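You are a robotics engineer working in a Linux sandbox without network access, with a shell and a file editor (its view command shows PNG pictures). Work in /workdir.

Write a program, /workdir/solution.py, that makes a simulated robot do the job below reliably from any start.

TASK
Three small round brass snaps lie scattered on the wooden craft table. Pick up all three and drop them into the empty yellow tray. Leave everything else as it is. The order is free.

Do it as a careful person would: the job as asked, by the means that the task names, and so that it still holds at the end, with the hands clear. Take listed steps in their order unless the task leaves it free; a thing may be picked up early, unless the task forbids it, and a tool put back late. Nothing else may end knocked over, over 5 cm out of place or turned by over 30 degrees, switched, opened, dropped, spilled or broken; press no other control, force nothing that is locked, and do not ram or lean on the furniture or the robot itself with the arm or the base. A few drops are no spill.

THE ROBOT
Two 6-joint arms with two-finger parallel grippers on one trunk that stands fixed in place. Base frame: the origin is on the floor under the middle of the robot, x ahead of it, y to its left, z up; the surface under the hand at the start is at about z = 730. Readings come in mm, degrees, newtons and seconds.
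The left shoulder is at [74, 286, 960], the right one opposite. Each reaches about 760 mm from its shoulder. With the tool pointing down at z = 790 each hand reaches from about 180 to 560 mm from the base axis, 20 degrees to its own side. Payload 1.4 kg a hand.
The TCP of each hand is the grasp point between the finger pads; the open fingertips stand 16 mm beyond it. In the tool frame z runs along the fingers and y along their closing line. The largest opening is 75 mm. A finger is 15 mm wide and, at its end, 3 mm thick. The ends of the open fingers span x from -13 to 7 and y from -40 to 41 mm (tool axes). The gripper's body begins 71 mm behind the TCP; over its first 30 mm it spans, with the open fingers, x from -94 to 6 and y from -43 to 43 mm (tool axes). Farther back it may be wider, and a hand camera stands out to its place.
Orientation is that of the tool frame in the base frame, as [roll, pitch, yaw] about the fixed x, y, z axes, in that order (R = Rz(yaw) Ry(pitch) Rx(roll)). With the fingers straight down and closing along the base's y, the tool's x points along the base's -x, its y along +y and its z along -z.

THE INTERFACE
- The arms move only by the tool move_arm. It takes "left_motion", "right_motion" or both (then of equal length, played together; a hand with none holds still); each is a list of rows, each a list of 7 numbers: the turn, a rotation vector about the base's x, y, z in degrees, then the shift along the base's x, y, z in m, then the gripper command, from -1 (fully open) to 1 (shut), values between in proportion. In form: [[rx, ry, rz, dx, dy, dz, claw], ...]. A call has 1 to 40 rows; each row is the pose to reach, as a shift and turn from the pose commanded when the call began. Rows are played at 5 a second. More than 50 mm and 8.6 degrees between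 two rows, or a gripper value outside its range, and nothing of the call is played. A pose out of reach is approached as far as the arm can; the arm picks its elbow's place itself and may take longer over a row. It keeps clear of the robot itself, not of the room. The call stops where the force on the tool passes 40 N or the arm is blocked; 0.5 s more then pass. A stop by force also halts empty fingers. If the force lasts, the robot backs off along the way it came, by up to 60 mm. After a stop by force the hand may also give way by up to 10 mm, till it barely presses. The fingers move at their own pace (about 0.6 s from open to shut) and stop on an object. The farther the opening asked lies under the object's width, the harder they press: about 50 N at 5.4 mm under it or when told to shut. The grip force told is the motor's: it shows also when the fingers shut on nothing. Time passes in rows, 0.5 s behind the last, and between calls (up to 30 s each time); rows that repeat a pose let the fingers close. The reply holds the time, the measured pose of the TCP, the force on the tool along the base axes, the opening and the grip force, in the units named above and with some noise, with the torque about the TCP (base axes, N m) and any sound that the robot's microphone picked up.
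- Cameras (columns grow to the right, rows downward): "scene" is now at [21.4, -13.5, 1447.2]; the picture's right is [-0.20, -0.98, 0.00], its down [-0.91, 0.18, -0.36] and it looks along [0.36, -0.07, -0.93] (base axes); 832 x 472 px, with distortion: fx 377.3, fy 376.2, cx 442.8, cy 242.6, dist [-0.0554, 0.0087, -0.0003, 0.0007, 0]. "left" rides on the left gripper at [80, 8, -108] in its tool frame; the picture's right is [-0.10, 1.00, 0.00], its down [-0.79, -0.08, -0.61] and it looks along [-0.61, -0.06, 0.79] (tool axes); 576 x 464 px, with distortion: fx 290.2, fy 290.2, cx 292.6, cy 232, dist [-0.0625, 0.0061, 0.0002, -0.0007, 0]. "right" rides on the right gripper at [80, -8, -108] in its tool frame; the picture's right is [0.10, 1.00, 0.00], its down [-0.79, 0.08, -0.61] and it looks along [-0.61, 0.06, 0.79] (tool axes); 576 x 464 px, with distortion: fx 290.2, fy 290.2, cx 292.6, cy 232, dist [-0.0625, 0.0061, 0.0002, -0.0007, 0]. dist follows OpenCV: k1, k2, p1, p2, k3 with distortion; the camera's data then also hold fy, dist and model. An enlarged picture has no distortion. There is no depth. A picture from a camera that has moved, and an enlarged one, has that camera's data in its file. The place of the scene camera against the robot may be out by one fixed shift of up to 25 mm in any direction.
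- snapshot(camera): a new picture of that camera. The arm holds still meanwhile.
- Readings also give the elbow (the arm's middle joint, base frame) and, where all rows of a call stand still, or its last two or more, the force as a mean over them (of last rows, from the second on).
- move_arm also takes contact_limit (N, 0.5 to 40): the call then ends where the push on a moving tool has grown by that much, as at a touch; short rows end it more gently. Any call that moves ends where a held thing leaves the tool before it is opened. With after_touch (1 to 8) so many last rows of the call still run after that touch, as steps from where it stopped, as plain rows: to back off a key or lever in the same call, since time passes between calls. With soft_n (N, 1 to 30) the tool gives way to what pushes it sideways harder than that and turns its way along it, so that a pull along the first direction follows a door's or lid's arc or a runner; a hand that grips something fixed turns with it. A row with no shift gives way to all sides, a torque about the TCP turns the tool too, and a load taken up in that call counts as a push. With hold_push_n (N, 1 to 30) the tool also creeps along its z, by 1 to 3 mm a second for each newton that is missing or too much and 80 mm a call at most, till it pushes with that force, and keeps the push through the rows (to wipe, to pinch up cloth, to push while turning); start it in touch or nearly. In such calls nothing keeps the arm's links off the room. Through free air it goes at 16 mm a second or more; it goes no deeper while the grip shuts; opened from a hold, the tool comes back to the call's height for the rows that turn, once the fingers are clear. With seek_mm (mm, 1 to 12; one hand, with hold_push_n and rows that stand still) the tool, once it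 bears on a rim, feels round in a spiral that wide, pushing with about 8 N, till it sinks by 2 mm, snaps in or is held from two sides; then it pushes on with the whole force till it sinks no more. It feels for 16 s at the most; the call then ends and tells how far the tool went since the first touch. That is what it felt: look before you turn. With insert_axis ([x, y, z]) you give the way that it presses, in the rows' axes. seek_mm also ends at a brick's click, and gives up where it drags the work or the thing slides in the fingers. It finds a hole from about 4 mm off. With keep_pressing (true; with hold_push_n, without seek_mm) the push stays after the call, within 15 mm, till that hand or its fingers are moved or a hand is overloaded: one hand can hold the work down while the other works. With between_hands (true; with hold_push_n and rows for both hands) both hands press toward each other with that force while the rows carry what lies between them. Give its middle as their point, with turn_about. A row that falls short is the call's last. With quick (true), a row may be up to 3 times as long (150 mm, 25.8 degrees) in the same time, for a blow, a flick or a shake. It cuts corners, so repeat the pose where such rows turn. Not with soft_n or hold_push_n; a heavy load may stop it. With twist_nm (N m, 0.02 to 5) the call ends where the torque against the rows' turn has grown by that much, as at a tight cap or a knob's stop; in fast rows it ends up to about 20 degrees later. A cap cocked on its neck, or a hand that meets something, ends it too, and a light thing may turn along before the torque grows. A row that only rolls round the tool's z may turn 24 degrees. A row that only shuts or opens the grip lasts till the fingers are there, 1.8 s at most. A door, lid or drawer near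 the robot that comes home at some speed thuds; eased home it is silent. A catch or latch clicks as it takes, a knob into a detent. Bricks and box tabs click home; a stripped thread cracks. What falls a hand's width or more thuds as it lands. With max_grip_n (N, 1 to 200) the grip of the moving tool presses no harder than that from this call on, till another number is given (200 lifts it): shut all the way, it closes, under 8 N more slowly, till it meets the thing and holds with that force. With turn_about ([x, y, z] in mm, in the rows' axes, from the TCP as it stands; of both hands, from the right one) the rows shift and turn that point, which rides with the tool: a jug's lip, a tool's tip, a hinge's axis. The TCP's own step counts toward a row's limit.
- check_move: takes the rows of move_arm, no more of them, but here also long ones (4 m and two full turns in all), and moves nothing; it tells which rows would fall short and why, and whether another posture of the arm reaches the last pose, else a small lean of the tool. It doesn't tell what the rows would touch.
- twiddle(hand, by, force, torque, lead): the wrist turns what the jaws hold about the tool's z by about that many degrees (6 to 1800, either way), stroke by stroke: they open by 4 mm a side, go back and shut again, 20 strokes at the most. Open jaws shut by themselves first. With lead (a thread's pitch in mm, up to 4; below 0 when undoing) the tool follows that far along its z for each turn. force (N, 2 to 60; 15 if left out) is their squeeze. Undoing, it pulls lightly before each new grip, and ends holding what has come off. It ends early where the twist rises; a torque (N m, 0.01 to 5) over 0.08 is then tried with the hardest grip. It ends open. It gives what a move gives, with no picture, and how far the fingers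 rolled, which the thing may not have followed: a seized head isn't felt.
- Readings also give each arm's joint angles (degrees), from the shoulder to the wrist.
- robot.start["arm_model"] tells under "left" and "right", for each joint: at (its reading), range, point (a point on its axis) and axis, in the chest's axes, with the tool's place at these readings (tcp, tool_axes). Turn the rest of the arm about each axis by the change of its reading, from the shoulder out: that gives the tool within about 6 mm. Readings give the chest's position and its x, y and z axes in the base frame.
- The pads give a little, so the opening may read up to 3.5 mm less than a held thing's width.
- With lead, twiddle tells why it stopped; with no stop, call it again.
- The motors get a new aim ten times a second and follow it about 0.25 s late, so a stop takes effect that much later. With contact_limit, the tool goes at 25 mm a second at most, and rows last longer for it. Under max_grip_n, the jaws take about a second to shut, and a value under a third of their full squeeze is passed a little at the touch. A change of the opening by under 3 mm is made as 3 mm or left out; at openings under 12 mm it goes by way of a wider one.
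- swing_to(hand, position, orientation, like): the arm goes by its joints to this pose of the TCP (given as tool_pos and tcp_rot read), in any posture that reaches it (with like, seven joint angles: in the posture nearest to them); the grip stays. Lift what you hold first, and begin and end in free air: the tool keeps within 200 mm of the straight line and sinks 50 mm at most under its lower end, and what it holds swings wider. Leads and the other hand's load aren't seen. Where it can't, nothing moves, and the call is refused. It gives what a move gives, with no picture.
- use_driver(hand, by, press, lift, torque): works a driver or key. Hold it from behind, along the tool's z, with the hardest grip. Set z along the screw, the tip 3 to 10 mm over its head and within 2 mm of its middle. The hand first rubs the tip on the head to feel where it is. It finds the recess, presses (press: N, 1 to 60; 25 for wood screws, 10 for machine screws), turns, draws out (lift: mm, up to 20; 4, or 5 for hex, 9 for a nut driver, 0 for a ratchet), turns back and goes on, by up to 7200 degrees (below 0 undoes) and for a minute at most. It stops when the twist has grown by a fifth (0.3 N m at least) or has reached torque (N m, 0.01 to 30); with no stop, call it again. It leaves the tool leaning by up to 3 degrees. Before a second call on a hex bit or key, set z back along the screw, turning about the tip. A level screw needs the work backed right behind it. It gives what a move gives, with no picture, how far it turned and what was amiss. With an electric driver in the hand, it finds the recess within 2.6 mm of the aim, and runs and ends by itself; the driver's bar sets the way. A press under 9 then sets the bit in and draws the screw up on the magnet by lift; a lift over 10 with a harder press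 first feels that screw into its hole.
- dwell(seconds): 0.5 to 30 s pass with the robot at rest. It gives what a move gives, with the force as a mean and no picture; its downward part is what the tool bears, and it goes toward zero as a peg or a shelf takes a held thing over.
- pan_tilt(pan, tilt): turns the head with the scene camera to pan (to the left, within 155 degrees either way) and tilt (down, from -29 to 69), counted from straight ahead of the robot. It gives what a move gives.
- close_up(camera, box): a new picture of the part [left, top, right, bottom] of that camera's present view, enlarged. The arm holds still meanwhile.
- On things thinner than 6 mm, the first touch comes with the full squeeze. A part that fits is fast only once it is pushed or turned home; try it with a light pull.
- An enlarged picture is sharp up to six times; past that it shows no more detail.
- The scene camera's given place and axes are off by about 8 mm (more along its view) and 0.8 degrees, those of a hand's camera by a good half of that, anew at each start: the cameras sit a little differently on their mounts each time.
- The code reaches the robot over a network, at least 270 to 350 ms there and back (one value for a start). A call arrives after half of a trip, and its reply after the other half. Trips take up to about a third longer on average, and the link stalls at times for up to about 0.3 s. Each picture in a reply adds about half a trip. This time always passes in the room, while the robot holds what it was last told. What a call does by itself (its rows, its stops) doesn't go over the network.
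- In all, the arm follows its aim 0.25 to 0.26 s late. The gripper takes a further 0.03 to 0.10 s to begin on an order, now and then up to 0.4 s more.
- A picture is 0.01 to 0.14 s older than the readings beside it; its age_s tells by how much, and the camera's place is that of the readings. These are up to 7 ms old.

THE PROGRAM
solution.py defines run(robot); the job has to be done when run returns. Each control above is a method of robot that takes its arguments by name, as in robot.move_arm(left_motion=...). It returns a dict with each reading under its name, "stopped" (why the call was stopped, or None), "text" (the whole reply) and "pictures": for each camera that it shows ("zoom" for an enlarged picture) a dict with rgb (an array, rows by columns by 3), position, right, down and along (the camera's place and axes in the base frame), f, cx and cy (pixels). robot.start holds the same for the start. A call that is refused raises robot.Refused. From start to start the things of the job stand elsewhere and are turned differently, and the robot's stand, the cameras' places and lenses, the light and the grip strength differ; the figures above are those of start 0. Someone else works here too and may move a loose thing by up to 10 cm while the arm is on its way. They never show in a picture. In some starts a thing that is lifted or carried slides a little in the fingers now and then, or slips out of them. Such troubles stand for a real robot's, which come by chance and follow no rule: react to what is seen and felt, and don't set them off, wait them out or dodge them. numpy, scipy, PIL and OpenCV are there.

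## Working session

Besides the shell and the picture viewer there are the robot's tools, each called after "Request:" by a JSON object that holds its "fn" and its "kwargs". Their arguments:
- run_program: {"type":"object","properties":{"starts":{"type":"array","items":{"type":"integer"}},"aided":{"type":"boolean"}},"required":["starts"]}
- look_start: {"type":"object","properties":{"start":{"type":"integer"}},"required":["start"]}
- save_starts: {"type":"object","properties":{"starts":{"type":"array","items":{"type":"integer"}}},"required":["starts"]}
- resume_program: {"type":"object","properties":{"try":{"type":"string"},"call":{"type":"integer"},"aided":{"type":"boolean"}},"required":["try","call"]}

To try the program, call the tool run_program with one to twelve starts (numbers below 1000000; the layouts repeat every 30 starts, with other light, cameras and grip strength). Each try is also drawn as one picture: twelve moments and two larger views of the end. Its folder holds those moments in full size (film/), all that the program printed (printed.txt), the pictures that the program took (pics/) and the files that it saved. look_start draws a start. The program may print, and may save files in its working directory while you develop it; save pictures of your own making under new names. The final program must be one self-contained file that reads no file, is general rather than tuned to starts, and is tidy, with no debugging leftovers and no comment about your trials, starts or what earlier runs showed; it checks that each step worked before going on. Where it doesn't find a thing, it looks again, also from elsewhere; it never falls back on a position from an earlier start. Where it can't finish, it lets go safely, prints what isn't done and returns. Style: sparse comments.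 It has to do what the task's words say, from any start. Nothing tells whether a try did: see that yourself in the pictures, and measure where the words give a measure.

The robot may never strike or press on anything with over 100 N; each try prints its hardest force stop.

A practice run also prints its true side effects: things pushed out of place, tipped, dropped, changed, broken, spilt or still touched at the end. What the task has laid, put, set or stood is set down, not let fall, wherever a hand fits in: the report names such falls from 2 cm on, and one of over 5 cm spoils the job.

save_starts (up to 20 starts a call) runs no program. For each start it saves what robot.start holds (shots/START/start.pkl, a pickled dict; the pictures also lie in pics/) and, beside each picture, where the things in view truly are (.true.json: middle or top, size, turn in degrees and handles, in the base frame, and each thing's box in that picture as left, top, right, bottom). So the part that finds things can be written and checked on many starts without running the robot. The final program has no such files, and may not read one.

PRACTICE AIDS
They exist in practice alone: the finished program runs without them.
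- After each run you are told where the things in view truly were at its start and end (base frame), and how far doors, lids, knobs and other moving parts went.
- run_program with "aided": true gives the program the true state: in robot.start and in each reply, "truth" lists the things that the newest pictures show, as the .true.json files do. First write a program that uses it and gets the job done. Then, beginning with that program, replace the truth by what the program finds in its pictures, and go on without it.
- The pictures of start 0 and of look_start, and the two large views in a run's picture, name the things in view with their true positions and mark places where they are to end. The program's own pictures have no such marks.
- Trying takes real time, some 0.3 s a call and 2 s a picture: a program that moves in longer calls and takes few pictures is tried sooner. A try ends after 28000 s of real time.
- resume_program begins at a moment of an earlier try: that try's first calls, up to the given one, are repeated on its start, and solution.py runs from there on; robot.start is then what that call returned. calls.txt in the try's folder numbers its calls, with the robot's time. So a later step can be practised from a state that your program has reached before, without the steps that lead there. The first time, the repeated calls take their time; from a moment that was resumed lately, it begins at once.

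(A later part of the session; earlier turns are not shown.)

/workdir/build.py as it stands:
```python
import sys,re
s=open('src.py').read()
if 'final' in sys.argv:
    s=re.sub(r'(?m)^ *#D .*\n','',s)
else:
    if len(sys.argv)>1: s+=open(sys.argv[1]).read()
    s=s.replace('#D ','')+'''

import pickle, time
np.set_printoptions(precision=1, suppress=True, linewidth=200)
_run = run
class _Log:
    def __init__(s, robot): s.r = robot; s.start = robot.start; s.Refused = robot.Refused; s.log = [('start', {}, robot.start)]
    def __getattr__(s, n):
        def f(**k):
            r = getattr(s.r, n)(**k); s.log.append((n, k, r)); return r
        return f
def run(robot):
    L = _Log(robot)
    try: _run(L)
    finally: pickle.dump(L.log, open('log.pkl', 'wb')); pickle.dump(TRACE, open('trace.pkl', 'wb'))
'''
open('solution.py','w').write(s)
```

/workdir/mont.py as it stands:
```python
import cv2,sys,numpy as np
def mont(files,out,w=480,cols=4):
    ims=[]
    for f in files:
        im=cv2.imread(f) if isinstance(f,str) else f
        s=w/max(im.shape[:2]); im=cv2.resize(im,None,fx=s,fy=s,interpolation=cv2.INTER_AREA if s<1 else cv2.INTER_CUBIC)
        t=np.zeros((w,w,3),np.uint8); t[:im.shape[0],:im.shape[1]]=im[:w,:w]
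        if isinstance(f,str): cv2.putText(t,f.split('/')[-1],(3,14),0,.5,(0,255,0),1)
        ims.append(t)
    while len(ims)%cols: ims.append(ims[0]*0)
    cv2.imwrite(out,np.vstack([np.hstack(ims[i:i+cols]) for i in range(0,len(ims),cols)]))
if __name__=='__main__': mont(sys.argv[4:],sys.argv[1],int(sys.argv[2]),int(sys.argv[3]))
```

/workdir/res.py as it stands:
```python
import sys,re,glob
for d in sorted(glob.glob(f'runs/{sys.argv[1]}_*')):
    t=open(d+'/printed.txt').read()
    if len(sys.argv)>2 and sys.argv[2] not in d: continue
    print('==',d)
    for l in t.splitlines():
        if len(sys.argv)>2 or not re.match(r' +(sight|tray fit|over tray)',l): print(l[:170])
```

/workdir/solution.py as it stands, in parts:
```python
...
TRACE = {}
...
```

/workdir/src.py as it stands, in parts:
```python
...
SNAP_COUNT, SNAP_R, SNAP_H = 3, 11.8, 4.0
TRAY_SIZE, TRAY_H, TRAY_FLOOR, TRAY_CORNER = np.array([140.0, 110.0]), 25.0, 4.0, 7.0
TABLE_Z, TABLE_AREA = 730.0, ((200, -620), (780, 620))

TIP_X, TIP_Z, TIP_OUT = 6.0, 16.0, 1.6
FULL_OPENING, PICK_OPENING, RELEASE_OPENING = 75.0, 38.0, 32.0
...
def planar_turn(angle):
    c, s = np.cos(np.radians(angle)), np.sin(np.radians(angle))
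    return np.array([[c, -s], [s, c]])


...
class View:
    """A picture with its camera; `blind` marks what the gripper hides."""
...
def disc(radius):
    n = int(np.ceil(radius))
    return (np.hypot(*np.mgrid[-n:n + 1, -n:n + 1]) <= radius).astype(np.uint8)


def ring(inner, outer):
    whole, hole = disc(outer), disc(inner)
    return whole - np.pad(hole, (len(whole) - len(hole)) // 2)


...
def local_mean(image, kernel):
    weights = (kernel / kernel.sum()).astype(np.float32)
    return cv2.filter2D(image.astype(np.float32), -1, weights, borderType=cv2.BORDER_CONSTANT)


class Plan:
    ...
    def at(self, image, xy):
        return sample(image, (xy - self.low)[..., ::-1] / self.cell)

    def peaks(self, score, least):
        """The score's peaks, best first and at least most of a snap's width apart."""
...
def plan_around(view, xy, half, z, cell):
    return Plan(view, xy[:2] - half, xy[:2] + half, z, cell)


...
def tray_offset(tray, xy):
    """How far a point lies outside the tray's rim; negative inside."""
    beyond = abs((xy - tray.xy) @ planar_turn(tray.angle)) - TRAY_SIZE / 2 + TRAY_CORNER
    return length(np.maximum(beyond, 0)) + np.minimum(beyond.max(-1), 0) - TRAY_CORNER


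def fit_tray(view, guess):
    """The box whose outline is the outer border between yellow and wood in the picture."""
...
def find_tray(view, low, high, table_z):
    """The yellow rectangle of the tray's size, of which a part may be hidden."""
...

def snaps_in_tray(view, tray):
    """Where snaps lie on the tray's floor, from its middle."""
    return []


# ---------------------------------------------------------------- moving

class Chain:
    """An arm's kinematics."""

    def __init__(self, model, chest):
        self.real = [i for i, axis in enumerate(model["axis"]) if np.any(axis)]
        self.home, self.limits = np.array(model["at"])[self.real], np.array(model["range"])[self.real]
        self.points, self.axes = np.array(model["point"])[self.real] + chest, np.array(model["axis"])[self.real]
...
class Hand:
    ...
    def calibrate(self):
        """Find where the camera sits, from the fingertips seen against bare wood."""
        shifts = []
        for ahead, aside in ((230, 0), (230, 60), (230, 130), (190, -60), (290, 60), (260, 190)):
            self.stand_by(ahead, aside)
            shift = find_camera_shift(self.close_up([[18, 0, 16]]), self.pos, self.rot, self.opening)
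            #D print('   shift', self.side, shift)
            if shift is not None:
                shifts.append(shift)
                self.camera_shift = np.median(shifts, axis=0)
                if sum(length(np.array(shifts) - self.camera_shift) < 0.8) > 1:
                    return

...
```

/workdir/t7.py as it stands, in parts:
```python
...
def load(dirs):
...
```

View /workdir/pics/m.png

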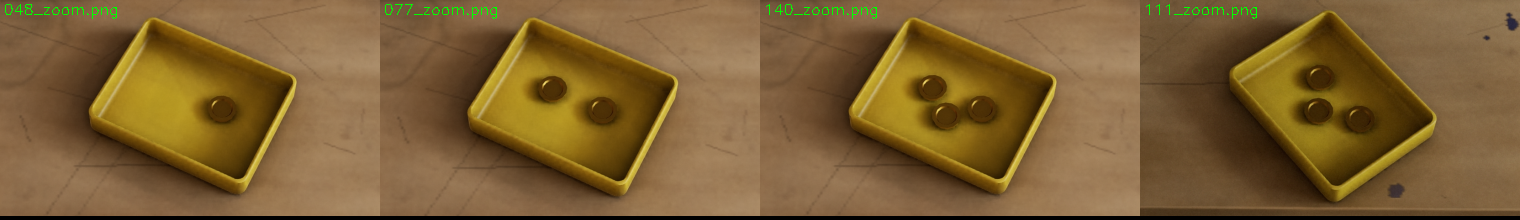

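Request:
{"fn": "run_program", "kwargs": {"starts": [5,21,1,2,3,4]}}

```text
start 5: the program ran to its end; ended at 155 s after 95 calls; force stops 0; side effects: none; picture: runs/009_start5/film.png
truly, at the start (base frame, mm): brass snap middle [487.0, 84.0, 732.0], turned 84.0 degrees; badge tray middle [540.0, -51.0, 742.0], turned -91.0 degrees; brass snap middle [565.0, -198.0, 732.0], turned -177.0 degrees; brass snap middle [591.0, -228.0, 732.0], turned 79.0 degrees
truly, at the end (base frame, mm): brass snap middle [531.0, -52.0, 736.0], turned 118.0 degrees; badge tray middle [540.0, -51.0, 742.0], turned -91.0 degrees; brass snap middle [554.0, -76.0, 736.0], turned -153.0 degrees; brass snap middle [555.0, -22.0, 736.0], turned 95.0 degrees; leather tag middle [681.0, -460.0, 731.0], turned 8.0 degrees; leather tag middle [681.0, -405.0, 731.0], turned 4.0 degrees; thread cone middle [680.0, 600.0, 762.0], turned 0.0 degrees; full bobbin middle [695.0, 468.0, 740.0], turned 0.0 degrees; leather tag middle [681.0, -350.0, 731.0], turned 0.0 degrees; empty bobbin middle [695.0, 420.0, 740.0], turned 0.0 degrees; label roll middle [690.0, -630.0, 758.0], turned 0.0 degrees; empty bobbin middle [696.0, 373.0, 740.0], turned 0.0 degrees
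truly, parts that move: badge press ram slides from 0 (shut) to 36 (open) mm: -0 at the start, -0 to -0 on the way, -0 at the end; badge press die table slides from 0 (shut) to 100 (open) mm: 0 at the start, 0 to 0 on the way, 0 at the end; eyelet press ram slides from 0 (shut) to 31 (open) mm: -0 at the start, -0 to -0 on the way, -0 at the end
, 1119, 1119]
survey [[482.0, 88.0], [581.0, -225.5], [557.0, -195.5]] 0
grasp left [482.  88.] 0 10 -> [487.  83.] 0 10
   sight 65.0 [488.  81. 732.] 1.0 slant [1. 0.]
Trying again: the snap has gone from under the hand
      tray fit [537.8 -49.   88.3 720.6] 0.99 [65, 65, 1062, 1062]
survey [[561.5, 59.5], [582.5, -225.5], [557.0, -195.5]] 0
grasp right [ 557.  -195.5] -10 15 -> [ 574.  -197.5] -10 20
   sight 65.0 [ 572.9 -197.5  735.6] 1.0 slant [2.3 2.7]
   sight 40.0 [ 568.6 -192.6  737.9] 1.0 slant [2.6 2.7]
   sight 20.0 [ 567.5 -191.6  737.1] 0.98 slant [2.5 2.6]
   touch [ 0.3 -0.1  1.2] [-0.5, 0.1, 3.9]
   soft 22.9 shut 22.6 21.6 [ 0.2 -0.6] 1.2
      tray fit [544.3 -35.8  91.4 733. ] 0.91 [257, 755, 755, 257]
   over tray [512.5 -61.5 772.2] [556.9 -61.5] 733.1
      tray fit [543.7 -40.7  91.  732.3] 0.86 [231, 456, 583, 456]
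   over tray [557.5 -62.3 776.4] [556.1 -66.4] 733.1
   down [ 1.2 -0.4  7.9] 22.6
      tray fit [536.8 -49.1  88.3 721.7] 0.99 [59, 59, 1092, 1092]
survey [[561.5, 59.5], [582.5, -225.5]] 0
grasp right [ 582.5 -225.5] 0 15 -> [ 592.5 -224.5] 0 20
   sight 65.0 [ 595.3 -222.7  737.8] 0.99 slant [2.5 2.4]
   sight 40.0 [ 594.8 -222.6  736.8] 1.0 slant [2.7 3. ]
   sight 20.0 [ 594.  -221.9  737.2] 0.99 slant [2.8 2.8]
   touch [ 0.5 -0.3  1. ] [-8.4, -1.2, 4.0]
   soft 21.4 shut 21.1 22.4 [0.7 0.1] 1.1
      tray fit [543.8 -35.2  91.1 732.9] 0.89 [186, 421, 421, 621]
   over tray [513.6 -59.9 773.7] [555.3  -9. ] 733.2
      tray fit [543.3 -37.  270.6 734.2] 0.78 [300, 1067, 1068, 300]
   over tray [555.5  -9.4 776.7] [555.  -10.8] 733.2
   down [1.4 0.3 8. ] 21.1
      tray fit [536.7 -49.1  88.3 721.9] 0.98 [65, 65, 1102, 1102]
survey [[561.5, 59.5]] 0
grasp left [561.5  59.5] -50 35 -> [566.5  54.5] -40 30
   sight 65.0 [566.5  54.4 734.6] 1.0 slant [ 0.5 -1.2]
   sight 40.0 [567.5  53.6 734.4] 1.0 slant [ 1.  -1.1]
   sight 20.0 [568.6  54.5 733.4] 0.93 slant [ 1.3 -0.9]
   touch [-0.4 -1.   0.8] [1.0, -0.2, 3.9]
   soft 21.6 shut 21.1 21.6 [-0.  -0.5] 0.8
      tray fit [551.  -56.8  94.6 728.4] 0.84 [745, 745, 170, 170]
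   over tray [514.8 -34.2 769.3] [539.  -57.7] 729.4
      tray fit [544.3 -58.2  91.8 728.6] 0.99 [664, 54, 54, 54]
   over tray [540.8 -57.8 774.7] [532.4 -58.6] 729.4
      tray fit [545.5 -57.7  92.1 730.1] 0.98 [551, 795, 60, 60]
   over tray [530.9 -56.2 765.8] [533.5 -58.2] 729.4
   down [-0.4  0.2  7.1] 21.1
      tray fit [536.  -49.   88.3 722.8] 0.97 [61, 61, 1082, 1082]
survey [] 0

start 21: the program ran to its end; ended at 148 s after 94 calls; force stops 0; side effects: none; picture: runs/009_start21/film.png
truly, at the start (base frame, mm): brass snap middle [578.0, 190.0, 732.0], turned 138.0 degrees; badge tray middle [516.0, -56.0, 742.0], turned -105.0 degrees; brass snap middle [605.0, -134.0, 732.0], turned -14.0 degrees; brass snap middle [498.0, -183.0, 732.0], turned -132.0 degrees; pin back middle [726.0, -184.0, 736.0], turned 0.0 degrees; leather tag middle [731.0, -300.0, 731.0], turned 0.0 degrees; leather tag middle [731.0, -355.0, 731.0], turned 4.0 degrees; pin back middle [725.0, -115.0, 736.0], turned 0.0 degrees; pin back tray middle [760.0, -150.0, 740.0], turned -90.0 degrees
truly, at the end (base frame, mm): brass snap middle [537.0, -36.0, 736.0], turned 125.0 degrees; badge tray middle [516.0, -56.0, 742.0], turned -105.0 degrees; brass snap middle [508.0, -53.0, 736.0], turned 10.0 degrees; brass snap middle [523.0, -85.0, 736.0], turned -133.0 degrees
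truly, parts that move: badge press ram slides from 0 (shut) to 36 (open) mm: -0 at the start, -0 to -0 on the way, -0 at the end; badge press die table slides from 0 (shut) to 100 (open) mm: 0 at the start, 0 to 0 on the way, 0 at the end
   shift left [ 4.3  3.3 -0.1]
   shift left None
   shift left None
   shift left None
   shift left [ 4.5  3.3 -0.6]
   shift right [-2.1 -4.5  3.3]
   shift right None
   shift right None
   shift right None
   shift right [-2.2 -4.6  3.9]
      tray fit [508.7 -48.4  75.1 718. ] 0.89 [76, 76, 959, 76]
survey [[485.0, -171.5], [566.0, 194.5], [591.5, -123.5]] 0
grasp right [ 485.  -171.5] -10 10 -> [ 502.  -181.5] 0 10
   sight 65.0 [ 502.5 -181.5  732. ] 1.0 slant [1.  0.8]
   sight 40.0 [ 499.7 -178.7  733. ] 1.0 slant [1.  0.5]
   sight 20.0 [ 499.4 -178.1  732.4] 0.99 slant [1.1 1.3]
   touch [2.2 0.2 2.1] [1.5, -0.8, 4.3]
   soft 21.6 shut 21.3 26.8 [ 2.3 -0.1] 2.1
      tray fit [519.1 -48.8  75.2 727.3] 0.97 [77, 1217, 1260, 77]
   over tray [485.9 -58.7 770.8] [524.1 -77. ] 728.4
      tray fit [517.4 -49.6  75.3 729.5] 1.0 [8, 1517, 820, 8]
   over tray [526.4 -76.4 771.9] [522.3 -77.8] 728.4
   down [0.6 0.2 6. ] 21.3
      tray fit [508.6 -48.5 255.1 718. ] 0.91 [67, 67, 848, 67]
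survey [[566.0, 194.5], [590.0, -123.5]] 0
grasp left [566.  194.5] 0 15 -> [583.  187.5] 0 20
   sight 65.0 [583.2 186.9 735.8] 1.0 slant [-0.7  2. ]
   sight 40.0 [581.  186.9 736.9] 1.0 slant [-1.   2.1]
   sight 20.0 [580.  186.8 735.7] 0.97 slant [-0.7  2.1]
   touch [-0.1 -0.4  1.1] [3.7, -0.3, 4.7]
   soft 21.6 shut 21.3 27.5 [-0. -3.] 1.1
      tray fit [519.1 -67.2  74.1 730.4] 0.99 [47, 723, 700, 676]
   over tray [487.8 -32.4 775.6] [537.8 -45.5] 731.7
      tray fit [519.6 -62.1  72.9 733.8] 1.0 [34, 1153, 594, 594]
   over tray [540.7 -48.3 773.8] [538.7 -40.7] 731.7
   down [-0.3 -0.1  6.9] 21.3
      tray fit [508.6 -48.6 255.2 718. ] 0.9 [71, 71, 860, 71]
survey [[590.0, -123.5]] 0
grasp right [ 590.  -123.5] -30 25 -> [ 608.  -128.5] 0 30
   sight 65.0 [ 608.3 -129.2  736.1] 0.99 slant [1.2 0.1]
   sight 40.0 [ 608.4 -128.9  735.6] 0.99 slant [1.1 1.2]
   sight 20.0 [ 606.6 -129.1  736. ] 0.97 slant [1.1 1. ]
   touch [ 0.3 -0.2  1.7] [0.9, 1.1, 3.9]
   soft 21.6 shut 21.3 24.4 [0.5 0.6] 1.3
      tray fit [519.1 -46.7 255.  731.1] 1.0 [642, 41, 41, 642]
   over tray [488.4 -62.5 773.5] [507.6 -43.6] 732.0
      tray fit [517.  -46.9  74.8 731.4] 0.99 [37, 732, 732, 37]
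   over tray [506.3 -44.5 775.3] [505.4 -43.7] 732.0
   down [ 0.5 -0.2  6.8] 21.3
      tray fit [508.7 -48.6 255.1 718. ] 0.89 [75, 75, 903, 75]
survey [] 0

start 1: the program ran to its end; ended at 141 s after 84 calls; force stops 0; side effects: none; picture: runs/009_start1/film.png
truly, at the start (base frame, mm): brass snap middle [507.0, 263.0, 732.0], turned 19.0 degrees; badge tray middle [475.0, 89.0, 742.0], turned 59.0 degrees; brass snap middle [559.0, -151.0, 732.0], turned -20.0 degrees; brass snap middle [488.0, -55.0, 732.0], turned 121.0 degrees; pin back middle [675.0, -115.0, 736.0], turned 0.0 degrees; pin back middle [676.0, -184.0, 736.0], turned 0.0 degrees; thread cone middle [680.0, 650.0, 762.0], turned 0.0 degrees; full bobbin middle [695.0, 518.0, 740.0], turned 0.0 degrees; empty bobbin middle [695.0, 470.0, 740.0], turned 0.0 degrees; plotter pen middle [700.0, 50.0, 763.0], turned 0.0 degrees; pin back tray middle [710.0, -150.0, 740.0], turned -90.0 degrees
truly, at the end (base frame, mm): brass snap middle [475.0, 58.0, 736.0], turned 0.0 degrees; badge tray middle [475.0, 89.0, 742.0], turned 59.0 degrees; brass snap middle [467.0, 98.0, 736.0], turned 22.0 degrees; brass snap middle [497.0, 104.0, 736.0], turned 133.0 degrees; empty bobbin middle [695.0, 470.0, 740.0], turned 0.0 degrees; full bobbin middle [695.0, 518.0, 740.0], turned 0.0 degrees; leather tag middle [681.0, -410.0, 731.0], turned 8.0 degrees; label roll middle [690.0, -580.0, 758.0], turned 0.0 degrees; empty bobbin middle [696.0, 423.0, 740.0], turned 0.0 degrees; thread cone middle [680.0, 650.0, 762.0], turned 0.0 degrees; leather tag middle [681.0, -355.0, 731.0], turned 4.0 degrees; bobbin tray middle [720.0, 470.0, 737.0], turned -90.0 degrees
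truly, parts that move: badge press ram slides from 0 (shut) to 36 (open) mm: -0 at the start, -0 to -0 on the way, -0 at the end; badge press die table slides from 0 (shut) to 100 (open) mm: 0 at the start, 0 to 0 on the way, 0 at the end
   shift left [-2.6 -3.5  0.7]
   shift left [-2.4 -3.3  0.8]
   shift right [ 0.3  2.6 -0.2]
   shift right [ 0.8  2.  -0.1]
      tray fit [460.4 122.4  58.9 724.8] 1.0 [19, 19, 1830, 19]
survey [[491.0, 299.5], [471.5, -21.5], [540.5, -117.5]] 0
grasp left [491.  299.5] 0 10 -> [502.  268.5] 0 10
   sight 65.0 [508.3 265.6 731.9] 1.0 slant [-3.6  0.1]
   sight 40.0 [508.  262.7 733.1] 0.99 slant [-3.5 -0.4]
   sight 20.0 [507.9 261.3 732.9] 1.0 slant [-3.7 -0.3]
   touch [ 0.7 -0.   1. ] [-6.1, 1.0, 3.8]
   soft 21.7 shut 21.3 23.5 [ 0.8 -1.3] 1.0
      tray fit [473.7  77.8 230.4 728.7] 1.0 [445, 30, 30, 445]
   over tray [436.8 131.6 770.8] [466.4  50.1] 728.9
      tray fit [483.7  80.3  50.9 727.6] 1.0 [18, 18, 1007, 18]
   over tray [466.   50.2 773.8] [476.6  52.5] 728.9
      tray fit [485.   83.7 231.1 728. ] 1.0 [12, 12, 1108, 12]
   over tray [474.6  50.5 772.4] [478.1  55.9] 728.9
   down [ 0.6 -1.3  7. ] 21.3
      tray fit [460.2 122.4  58.9 725.2] 1.0 [19, 19, 1941, 19]
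survey [[471.5, -21.5], [540.5, -117.5]] 0
grasp right [471.5 -21.5] 0 10 -> [483.5 -55.5] 0 10
   sight 65.0 [487.1 -56.7 732.6] 1.0 slant [-2.7 -1. ]
   sight 40.0 [489.1 -58.2 732.8] 1.0 slant [-2.7 -1.1]
   sight 20.0 [489.4 -58.4 733. ] 1.0 slant [-2.8 -1.1]
   touch [ 2.7 -0.1  1.2] [-2.4, -1.2, 3.2]
   soft 22.8 shut 22.8 23.1 [2.8 0.1] 1.4
      tray fit [478.3  87.8  58.7 728.3] 1.0 [23, 23, 1225, 23]
   over tray [443.3 107.3 783.9] [502.  103.8] 729.0
      tray fit [479.4  85.6  58.6 728. ] 1.0 [10, 1037, 1037, 10]
   over tray [501.9 103.4 771.6] [503.2 101.5] 729.0
   down [-0.6  1.2  8.7] 22.8
      tray fit [460.5 122.5  58.9 724.9] 1.0 [19, 19, 1812, 19]
survey [[540.5, -117.5]] 0
grasp right [ 540.5 -117.5] 0 15 -> [ 560.5 -153.5] 0 20
   sight 65.0 [ 561.7 -155.   732. ] 1.0 slant [-2.6 -1.2]
   sight 40.0 [ 561.  -155.   732.1] 1.0 slant [-2.5 -1.9]
   sight 20.0 [ 561.3 -154.2  732.1] 0.98 slant [-2.6 -0.9]
   touch [-0.2  0.5  1.3] [2.7, 2.0, 3.2]
   soft 21.7 shut 21.3 22.9 [-0.1 -0.3] 1.0
      tray fit [477.9  88.3  58.6 728.6] 1.0 [23, 23, 1223, 1753]
   over tray [443.9 107.7 773.3] [467.7  94.6] 728.1
      tray fit [479.8  87.4  58.3 729.1] 0.99 [13, 13, 567, 13]
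   over tray [465.7  93.9 766.5] [469.6  93.7] 728.1
   down [-1.7  0.2  6. ] 21.3
      tray fit [460.9 122.6  58.9 724.5] 1.0 [19, 19, 1735, 19]
survey [] 0

start 2: the program ran to its end; ended at 156 s after 93 calls; force stops 0; side effects: none; picture: runs/009_start2/film.png
truly, at the start (base frame, mm): brass snap middle [465.0, 156.0, 732.0], turned 152.0 degrees; badge tray middle [448.0, -42.0, 742.0], turned 156.0 degrees; brass snap middle [594.0, -160.0, 732.0], turned 158.0 degrees; brass snap middle [539.0, -269.0, 732.0], turned -91.0 degrees; pin back middle [676.0, -184.0, 736.0], turned 0.0 degrees
truly, at the end (base frame, mm): brass snap middle [480.0, -43.0, 736.0], turned 134.0 degrees; badge tray middle [448.0, -42.0, 742.0], turned 156.0 degrees; brass snap middle [447.0, -50.0, 736.0], turned -169.0 degrees; brass snap middle [429.0, -20.0, 736.0], turned -59.0 degrees; empty bobbin middle [695.0, 470.0, 740.0], turned 0.0 degrees; label roll middle [690.0, -580.0, 758.0], turned 0.0 degrees; full bobbin middle [695.0, 518.0, 740.0], turned 0.0 degrees; leather tag middle [681.0, -410.0, 731.0], turned 8.0 degrees; empty bobbin middle [696.0, 423.0, 740.0], turned 0.0 degrees; thread cone middle [680.0, 650.0, 762.0], turned 0.0 degrees; leather tag middle [681.0, -355.0, 731.0], turned 4.0 degrees; bobbin tray middle [720.0, 470.0, 737.0], turned -90.0 degrees
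truly, parts that move: eyelet press ram slides from 0 (shut) to 31 (open) mm: -0 at the start, -0 to -0 on the way, -0 at the end; badge press ram slides from 0 (shut) to 36 (open) mm: -0 at the start, -0 to -0 on the way, -0 at the end; badge press die table slides from 0 (shut) to 100 (open) mm: 0 at the start, 0 to 0 on the way, 0 at the end
t [1.3 3.7 2.5]
   shift right [-1.3 -0.  -0. ]
   shift right [-1.2 -0.3  0.2]
      tray fit [448.  -35.8 336.8 734.7] 1.0 [15, 2020, 2034, 15]
survey [[551.0, -266.0], [464.0, 166.0], [603.5, -152.0]] 0
grasp left [464. 166.] 0 10 -> [465. 157.] 0 10
   sight 65.0 [466.3 154.5 731.7] 1.0 slant [-0.2 -0.4]
Trying again: the snap has gone from under the hand
      tray fit [447.8 -35.6 336.9 735. ] 1.0 [10, 1472, 1918, 10]
survey [[378.5, 173.5], [551.0, -266.0], [603.5, -153.5]] 0
grasp left [378.5 173.5] 0 10 -> [380.5 165.5] 0 10
   sight 65.0 [380.9 164.  731.9] 1.0 slant [-0.1 -0.5]
   sight 40.0 [380.8 164.2 732.7] 1.0 slant [-0.3 -0.8]
   sight 20.0 [380.7 164.2 732.8] 0.99 slant [-0.6 -1.5]
   touch [ 0.1 -0.1  1. ] [-1.6, 0.4, 4.1]
   soft 23.1 shut 22.4 21.4 [0.2 0.8] 0.7
      tray fit [451.4 -47.  155.7 728.2] 1.0 [18, 445, 445, 18]
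   over tray [429.5 -20.6 770.7] [480.  -46.7] 728.9
      tray fit [453.2 -45.8 155.4 730.2] 1.0 [27, 27, 894, 27]
   over tray [479.3 -47.3 769.4] [481.8 -45.8] 728.9
   down [ 0.3 -1.2  7.8] 22.4
      tray fit [448.  -35.7 156.8 734.5] 1.0 [11, 11, 1754, 11]
survey [[551.0, -266.0], [603.5, -153.5]] 0
grasp right [ 551. -266.] 0 10 -> [ 534. -268.] 0 10
   sight 65.0 [ 536.8 -267.2  730.6] 0.97 slant [-1.8 -2.7]
   sight 40.0 [ 540.3 -270.5  730.9] 1.0 slant [-1.7 -2.9]
   sight 20.0 [ 540.8 -270.6  731.5] 1.0 slant [-1.8 -3.7]
   touch [ 0.6 -0.1  1.1] [-9.5, 0.8, 3.3]
   soft 22.8 shut 22.4 21.2 [ 0.8 -1.6] 1.1
      tray fit [450.9 -45.1 154.3 727.6] 1.0 [13, 707, 707, 13]
   over tray [429.5 -48.2 776.1] [432.7 -23.1] 727.5
      tray fit [450.4 -45.5 154.2 727.8] 1.0 [9, 9, 614, 614]
   over tray [432.8 -23.2 771.3] [432.2 -23.4] 727.5
   down [-0.5  0.2  7. ] 22.4
      tray fit [447.9 -35.6 156.8 734.7] 1.0 [13, 13, 1953, 13]
survey [[603.5, -153.5]] 0
grasp right [ 603.5 -153.5] 0 30 -> [ 594.5 -162.5] 0 30
   sight 65.0 [ 598.9 -163.2  728.5] 1.0 slant [-2.1 -2.3]
   sight 40.0 [ 597.1 -163.6  728.7] 0.99 slant [-2.2 -2.6]
   sight 20.0 [ 597.1 -164.   728.6] 0.98 slant [-2.1 -2.6]
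   touch [ 1.  -0.6  1.3] [-0.6, 0.7, 2.0]
   soft 21.4 shut 21.1 21.4 [ 1.5 -2. ] 0.9
      tray fit [454.2 -43.6 154.9 722.4] 1.0 [25, 25, 383, 383]
   over tray [426.8 -48.  767.5] [449.1 -54.5] 724.6
      tray fit [453.5 -45.  154.4 722.8] 1.0 [30, 30, 784, 1401]
   over tray [450.2 -53.9 769. ] [448.3 -55.8] 724.6
   down [-0.7  0.2  6.4] 21.1
      tray fit [447.8 -35.7 156.8 735. ] 1.0 [15, 15, 2144, 15]
survey [] 0

start 3: the program ran to its end; ended at 134 s after 82 calls; force stops 0; side effects: none; picture: runs/009_start3/film.png
truly, at the start (base frame, mm): brass snap middle [526.0, 56.0, 732.0], turned -15.0 degrees; badge tray middle [382.0, -98.0, 742.0], turned -139.0 degrees; brass snap middle [392.0, -261.0, 732.0], turned -148.0 degrees; brass snap middle [473.0, -302.0, 732.0], turned -135.0 degrees; full bobbin middle [645.0, 418.0, 740.0], turned 0.0 degrees; thread cone middle [630.0, 550.0, 762.0], turned 0.0 degrees; empty bobbin middle [645.0, 370.0, 740.0], turned 0.0 degrees; empty bobbin middle [646.0, 323.0, 740.0], turned 0.0 degrees; bobbin tray middle [670.0, 370.0, 737.0], turned -90.0 degrees; full bobbin middle [697.0, 418.0, 740.0], turned 0.0 degrees; full bobbin middle [696.0, 369.0, 740.0], turned 0.0 degrees; empty bobbin middle [695.0, 321.0, 740.0], turned 0.0 degrees; pin back middle [626.0, -284.0, 736.0], turned 0.0 degrees; pin back middle [625.0, -215.0, 736.0], turned 0.0 degrees; thread cone middle [705.0, 550.0, 762.0], turned 0.0 degrees; badge shell middle [625.0, 185.0, 736.0], turned 0.0 degrees
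truly, at the end (base frame, mm): brass snap middle [377.0, -93.0, 736.0], turned -30.0 degrees; badge tray middle [382.0, -98.0, 742.0], turned -139.0 degrees; brass snap middle [372.0, -121.0, 736.0], turned -125.0 degrees; brass snap middle [412.0, -88.0, 736.0], turned -103.0 degrees; thread cone middle [630.0, 550.0, 762.0], turned 0.0 degrees; leather tag middle [631.0, -510.0, 731.0], turned 8.0 degrees; leather tag middle [631.0, -455.0, 731.0], turned 4.0 degrees; leather tag middle [631.0, -400.0, 731.0], turned 0.0 degrees; full bobbin middle [645.0, 418.0, 740.0], turned 0.0 degrees; empty bobbin middle [645.0, 370.0, 740.0], turned 0.0 degrees; empty bobbin middle [646.0, 323.0, 740.0], turned 0.0 degrees; label roll middle [640.0, -680.0, 758.0], turned 0.0 degrees; bobbin tray middle [670.0, 370.0, 737.0], turned -90.0 degrees; pin back middle [626.0, -284.0, 736.0], turned 0.0 degrees; thread cone middle [705.0, 550.0, 762.0], turned 0.0 degrees; full bobbin middle [697.0, 418.0, 740.0], turned 0.0 degrees
truly, parts that move: badge press die table slides from 0 (shut) to 100 (open) mm: 0 at the start, 0 to 0 on the way, 0 at the end
   shift left [-6.6 -1.5  7.7]
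   shift left [-6.5 -1.6  7.9]
   shift right [-3.4 -2.5  2.4]
   shift right [-3.9 -2.5  2.3]
      tray fit [ 365.1 -113.2   41.4  718.2] 0.98 [17, 17, 1170, 17]
survey [[372.5, -272.0], [450.5, -312.5], [501.5, 41.5]] 0
grasp right [ 372.5 -272. ] 0 10 -> [ 389.5 -262. ] 0 10
   sight 65.0 [ 393.  -259.8  730.6] 1.0 slant [ 0.7 -1.3]
   sight 40.0 [ 394.  -258.8  731.2] 1.0 slant [ 0.3 -1.5]
   sight 20.0 [ 394.1 -259.1  731.2] 1.0 slant [ 0.7 -1.7]
   touch [-0.8 -0.4  1.1] [-3.2, -1.9, 4.2]
   soft 21.8 shut 21.2 26.0 [-0.2  0.7] 1.1
      tray fit [384.9 -92.2 219.8 729. ] 1.0 [246, 10, 10, 10]
   over tray [ 343.9 -125.9  772. ] [ 372.6 -118.1] 727.2
      tray fit [385.1 -93.3 219.8 729. ] 1.0 [10, 10, 712, 10]
   over tray [ 371.4 -116.4  769.2] [ 372.8 -119.1] 727.2
   down [-0.2  1.2  4.6] 21.2
      tray fit [ 365.2 -113.4   41.4  718. ] 0.98 [32, 32, 1179, 32]
survey [[450.5, -311.0], [501.5, 41.5]] 0
grasp right [ 450.5 -311. ] 0 10 -> [ 475.5 -302. ] 0 10
   sight 65.0 [ 475.8 -300.4  731.6] 1.0 slant [ 0.7 -2.1]
   sight 40.0 [ 475.6 -300.2  731.9] 1.0 slant [ 0.5 -1.9]
   sight 20.0 [ 475.3 -300.   731.7] 1.0 slant [ 0.5 -2. ]
   touch [ 0.  -0.7  0.9] [3.1, 0.2, 2.2]
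   soft 23.0 shut 22.7 26.3 [0.1 0. ] 0.9
      tray fit [384.7 -92.3 219.9 729.6] 1.0 [486, 8, 8, 555]
   over tray [ 344.1 -124.4  771.4] [412.4 -84.8] 727.7
      tray fit [384.7 -91.1  40.  728.5] 1.0 [13, 13, 1001, 13]
   over tray [412.3 -84.7 771.4] [412.3 -83.6] 727.7
   down [0.  1.5 6.8] 22.7
      tray fit [ 365.3 -113.4  221.2  718. ] 0.98 [27, 27, 1168, 27]
survey [[501.5, 41.5]] 0
grasp left [501.5  41.5] 0 15 -> [530.5  46.5] 0 20
   sight 65.0 [530.4  49.5 736.7] 0.97 slant [0.2 1. ]
   sight 40.0 [529.7  49.7 737.5] 0.99 slant [-0.1  1.9]
   sight 20.0 [528.4  49.6 737. ] 0.97 slant [0.  1.8]
   touch [-0.1 -0.3  1.2] [2.1, -1.4, 2.5]
   soft 21.8 shut 21.2 25.2 [0.3 0.5] 1.0
      tray fit [ 383.3 -112.9   42.   733. ] 0.99 [67, 67, 465, 612]
   over tray [350.9 -94.7 774.9] [ 375.3 -104. ] 733.0
      tray fit [ 384.  -109.5  222.   732.7] 0.99 [44, 530, 530, 44]
   over tray [ 376.5 -104.3  776.4] [ 376.  -100.6] 733.0
   down [-0.9 -1.8  6.6] 21.2
      tray fit [ 365.  -113.2   41.3  718.6] 0.99 [18, 18, 1220, 18]
survey [] 0

start 4: the program ran to its end; ended at 154 s after 93 calls; force stops 0; side effects: none; picture: runs/009_start4/film.png
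truly, at the start (base frame, mm): brass snap middle [399.0, 204.0, 732.0], turned 17.0 degrees; badge tray middle [478.0, 14.0, 742.0], turned -31.0 degrees; brass snap middle [455.0, -133.0, 732.0], turned -28.0 degrees; brass snap middle [462.0, -359.0, 732.0], turned 146.0 degrees
truly, at the end (base frame, mm): brass snap middle [508.0, 10.0, 736.0], turned -1.0 degrees; badge tray middle [478.0, 14.0, 742.0], turned -31.0 degrees; brass snap middle [472.0, 5.0, 736.0], turned -7.0 degrees; brass snap middle [465.0, 39.0, 736.0], turned -158.0 degrees; thread cone middle [680.0, 550.0, 762.0], turned 0.0 degrees; leather tag middle [681.0, -510.0, 731.0], turned 8.0 degrees; leather tag middle [681.0, -455.0, 731.0], turned 4.0 degrees; leather tag middle [681.0, -400.0, 731.0], turned 0.0 degrees; full bobbin middle [695.0, 418.0, 740.0], turned 0.0 degrees; empty bobbin middle [695.0, 370.0, 740.0], turned 0.0 degrees
   shift left None
   shift left [ 4.4 -0.9 -3.9]
   shift left [ 4.6 -1.3 -4. ]
   shift right [2.  1.4 0.7]
   shift right [2.1 2.5 0.3]
      tray fit [480.7  23.8 328.6 722.6] 1.0 [13, 750, 750, 13]
survey [[461.0, -348.5], [398.0, 214.0], [453.5, -122.0]] 0
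grasp left [398. 214.] 0 10 -> [403. 197.] 0 10
   sight 65.0 [401.4 196.1 732.8] 1.0 slant [1.  1.6]
   sight 40.0 [399.6 198.1 733.1] 1.0 slant [1.1 1.7]
   sight 20.0 [399.  199.6 733.6] 1.0 slant [1.1 1.4]
   touch [ 0.  -0.1  1.1] [0.0, -0.2, 4.0]
   soft 23.0 shut 22.4 23.2 [-0.2 -0.8] 0.9
      tray fit [478.2   3.4 330.3 729.1] 1.0 [17, 213, 213, 17]
   over tray [460.1  37.7 773.8] [506.7   1. ] 729.6
      tray fit [475.9   0.9 150.5 731.6] 0.99 [25, 25, 1283, 25]
   over tray [508.7   0.2 773.9] [504.5  -1.5] 729.6
   down [ 1.4 -0.3  7.7] 22.4
      tray fit [479.9  23.7 328.6 723.6] 1.0 [16, 812, 811, 16]
survey [[461.0, -348.5], [453.5, -122.0]] 0
grasp right [ 461.  -348.5] 0 10 -> [ 465.  -363.5] 0 10
   sight 65.0 [ 465.2 -364.6  732.8] 1.0 slant [2.5 1. ]
   sight 40.0 [ 464.4 -359.4  733.1] 0.99 slant [ 2.3 -0.4]
   sight 20.0 [ 464.3 -358.9  733.1] 0.99 slant [2.7 1.5]
   touch [ 1.  -0.6  1.1] [0.1, -0.1, 3.6]
   soft 21.8 shut 21.2 23.4 [ 0.9 -0.5] 0.9
      tray fit [478.2  27.1 146.3 736. ] 1.0 [15, 310, 484, 15]
   over tray [459.8   8.  772.7] [463.3  51.5] 729.1
      tray fit [475.7  30.3 145.4 732.8] 0.96 [55, 874, 1120, 55]
   over tray [464.   52.1 773. ] [461.1  54.9] 729.1
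   down [ 2.1 -0.5  7.3] 21.2
      tray fit [480.7  23.8 148.6 722.6] 1.0 [15, 15, 730, 15]
survey [[453.5, -122.0]] 0
grasp right [ 453.5 -122. ] 0 10 -> [ 457.5 -124. ] 0 10
Trying again: the snap has gone from under the hand
      tray fit [481.6  23.8 148.6 721.4] 1.0 [14, 14, 1123, 14]
survey [[435.5, -186.5]] 0
grasp right [ 435.5 -186.5] 0 10 -> [ 439.5 -189.5] 0 10
   sight 65.0 [ 439.2 -191.   733.9] 1.0 slant [1.5 1.3]
   sight 40.0 [ 438.7 -191.7  734. ] 1.0 slant [1.  1.2]
   sight 20.0 [ 438.5 -192.1  734.1] 0.98 slant [1.2 1.6]
   touch [-0.1  0.2  0.9] [-1.7, -0.1, 3.4]
   soft 23.1 shut 22.8 24.0 [ 0.1 -0.8] 0.7
      tray fit [478.9  27.8 146.4 733.3] 1.0 [14, 719, 1282, 1171]
   over tray [461.4   8.8 774.1] [472.2  17.8] 730.1
      tray fit [478.3  27.7 146.2 733.4] 1.0 [16, 847, 854, 16]
   over tray [472.5  17.7 773.8] [471.7  17.8] 730.1
   down [0.3 0.9 8. ] 22.8
      tray fit [481.1  23.9 328.6 722. ] 1.0 [12, 12, 724, 12]
survey [] 0
```

```bash
cd /workdir && python3 - <<'EOF'
b=open('build.py').read()
b=b.replace("    s=s.replace('#D ','')+'''","    s=re.sub(r'(?m)^( *)#D (.*)$',lambda m:m[1]+m[2].replace('print(','DP('),s)+'''").replace("_run = run\n","_run = run\ndef DP(*a, **k):\n    with open('dbg.txt', 'a') as f: _print(*a, **k, file=f)\nimport builtins; _print = builtins.print\ndef print(*a): _print(*a); DP(*a)\n")
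open('build.py','w').write(b)
r=open('res.py').read().replace('printed.txt','dbg.txt');open('res.py','w').write(r)
s=open('src.py').read()
s=s.replace("6.0, 16.0, 1.6","6.0, 16.0, 1.7")
s=s.replace('''    """Where snaps lie on the tray's floor, from its middle."""
    return []
''','''    """Where snaps lie on the tray's floor, from its middle: they are redder than the yellow around them."""
    plan = plan_around(view, tray.xy, 100, tray.z + TRAY_FLOOR + SNAP_H, 1.0)
    floor = tray_offset(tray, plan.xy) < -3
    redness = np.log((plan.rgb[..., 0] + 4) / (plan.rgb[..., 1] + 4))
    redness = np.clip(redness - np.median(redness[floor]), 0, 0.3) * floor
    score = local_mean(redness, disc(10)) - local_mean(redness, ring(14, 18))
    #D TRACE['in'] = plan, redness, score
    return [xy - tray.xy for xy in plan.peaks(score, 0.07)]
''')
open('src.py','w').write(s)
EOF
python3 build.py; cat > t10.py <<'EOF'
import pickle,numpy as np,cv2,sys,glob
import solution as S
from solution import *
from mont import mont
S.DP=lambda *a,**k:None
ims=[]
for d in sorted(sum([glob.glob(f'runs/{a}_*') for a in sys.argv[1:]],[])):
    L=pickle.load(open(d+'/log.pkl','rb'));out=[]
    for i,(n,k,r) in enumerate(L):
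        if n=='snapshot' and k['camera']=='scene': v=View(r['pictures']['scene']);first=True
        if n=='close_up' and k['camera']=='scene' and first:
            first=False
            z=View(r['pictures']['zoom']);t=find_tray(v,*TABLE_AREA,730.);t=fit_tray(z,t) or t
            sn=snaps_in_tray(z,t);plan,red,score=TRACE['in']
            out.append([round(100*float(plan.at(score,p[None])[0])) for p in plan.peaks(score,.02)][:5])
    print(d[5:],out)
    ims+=[plan.rgb[::-1,::-1,::-1].astype(np.uint8),np.dstack([np.clip(red[::-1,::-1]*850,0,255).astype(np.uint8)]*3)]
for i in (5,7,9): ims+=[f for f in sorted(glob.glob('runs/009_start21/pics/*zoom.png'))[i//2-1:i//2]]
mont(ims[-24:],'pics/m.png',190,8)
EOF
python3 t10.py 009 008 2>&1 | tail -20
```

```text
008_start0 [[11, 9, 6, 5, 2], [11, 9, 5, 5, 4], [13, 9, 8, 5, 4], [13, 13, 8, 7, 4], [13, 12, 8, 7, 4], [13, 12, 8, 7, 4], [12, 11, 10, 7, 6]]
008_start11 [[11, 9, 6, 4, 4], [13, 9, 8, 5, 4], [13, 9, 8, 5, 4], [13, 12, 8, 7, 3], [12, 12, 11, 7, 6]]
008_start21 []
008_start5 []
009_start1 [[6, 5, 5, 3, 2], [17, 5, 5, 5, 2], [20, 17, 5, 4, 4], [19, 17, 17, 4, 4]]
009_start2 [[7, 6, 6, 3, 3], [6, 6, 6, 3, 3], [13, 6, 5, 5, 3], [13, 10, 5, 5, 4], [11, 11, 10, 4, 4]]
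009_start21 [[11, 8, 7, 6, 6], [14, 11, 7, 6, 5], [15, 14, 9, 6, 5], [14, 13, 11, 8, 5]]
009_start3 [[12, 10, 6, 4, 4], [11, 9, 8, 5, 4], [10, 9, 7, 6, 5], [10, 8, 6, 6, 4]]
009_start4 [[16, 8, 6, 3, 3], [15, 11, 7, 5, 3], [13, 10, 9, 6, 4], [13, 11, 10, 6, 4], [12, 9, 9, 8, 5]]
009_start5 [[12, 8, 7, 5, 5], [12, 8, 7, 5, 5], [15, 12, 8, 6, 5], [20, 15, 11, 7, 6], [19, 16, 16, 10, 7]]
```

View /workdir/pics/m.png

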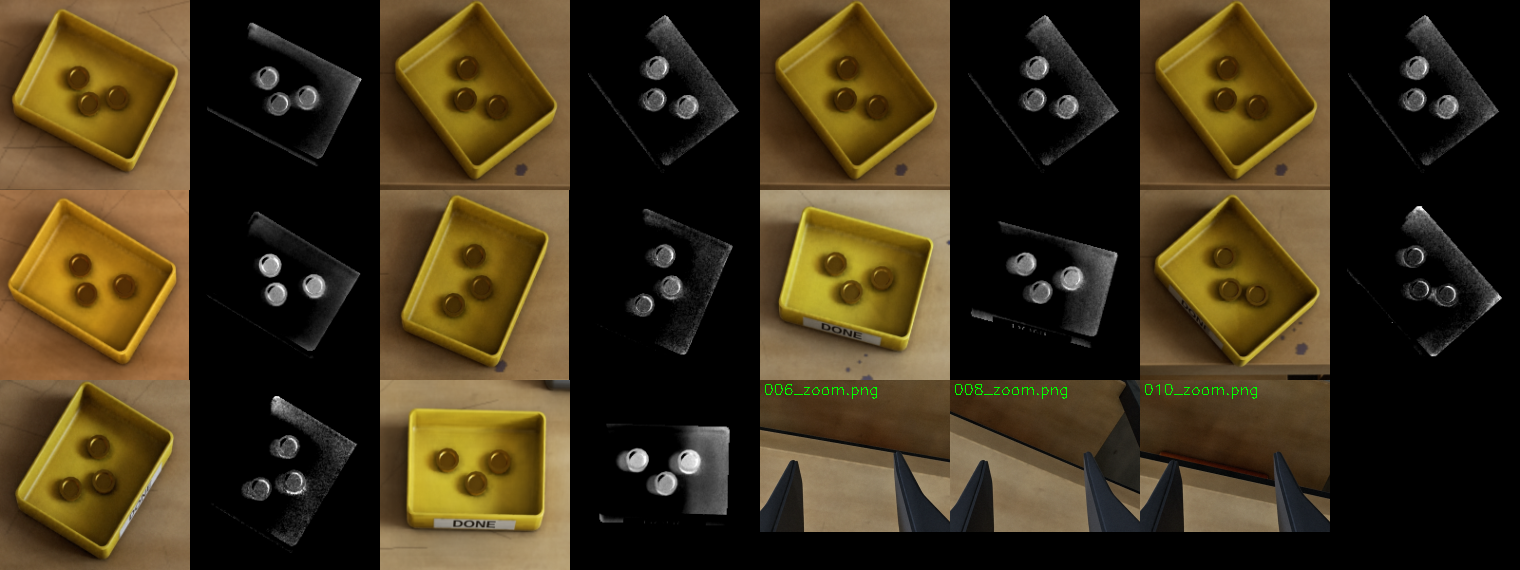

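```bash
cd /workdir && python3 - <<'EOF'
s=open('src.py').read()
a=s.index('def snaps_in_tray'); b=s.index('# ---------------------------------------------------------------- moving')
s=s[:a]+'''def snaps_in_tray(view, tray):
    """Where snaps lie on the tray's floor, from its middle: discs with a sharp step to brighter yellow all round."""
    plan = plan_around(view, tray.xy, 100, tray.z + TRAY_FLOOR + SNAP_H, 1.0)
    log = np.log(cv2.GaussianBlur(plan.rgb, (0, 0), 0.8) + 4)
    bright = 3 * log[..., 1] - 2 * log[..., 0]
    steps = [plan.at(bright, plan.xy + 15.5 * spoke) - plan.at(bright, plan.xy + 6 * spoke)
             for spoke in (planar_turn(angle)[0] for angle in range(0, 360, 15))]
    score = local_mean(np.percentile(steps, 40, axis=0), disc(1.5)) * (tray_offset(tray, plan.xy) < -SNAP_R)
    #D TRACE['in'] = plan, score * .3, score
    return [xy - tray.xy for xy in plan.peaks(score, 0.3)]


'''+s[b:]
s=s.replace("((230, 0), (230, 60), (230, 130), (190, -60), (290, 60), (260, 190))","((310, 60), (310, 130), (270, 100), (340, 0), (350, 100), (260, 190))")
open('src.py','w').write(s)
EOF
python3 build.py; sed -i 's/^for i in (5,7,9).*//; s/,.02)\]\[:5\]/,.05)][:4]/' t10.py; python3 t10.py 009 008 2>&1 | tail -20
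```

```text
008_start0 [[49, 27, 21, 17], [50, 29, 23, 19], [75, 49, 28, 25], [126, 75, 50, 29], [128, 73, 51, 29], [127, 73, 51, 29], [114, 76, 72, 54]]
008_start11 [[48, 21, 21, 9], [88, 48, 25, 19], [86, 48, 24, 19], [105, 87, 48, 23], [115, 105, 80, 48]]
008_start21 []
008_start5 []
009_start1 [[33, 21, 18, 16], [92, 33, 20, 17], [133, 92, 31, 22], [128, 122, 92, 33]]
009_start2 [[33, 30, 17, 13], [32, 31, 17, 11], [111, 32, 29, 16], [111, 102, 32, 31], [107, 96, 70, 35]]
009_start21 [[27, 26, 20, 19], [74, 27, 27, 20], [131, 75, 35, 28], [126, 97, 60, 29]]
009_start3 [[40, 32, 29, 14], [69, 42, 35, 28], [84, 68, 37, 32], [98, 83, 77, 43]]
009_start4 [[73, 36, 24, 20], [113, 73, 36, 25], [113, 101, 67, 32], [112, 102, 67, 34], [110, 101, 71, 62]]
009_start5 [[28, 28, 24, 18], [26, 25, 22, 18], [83, 28, 25, 23], [138, 83, 28, 25], [138, 97, 72, 27]]
```

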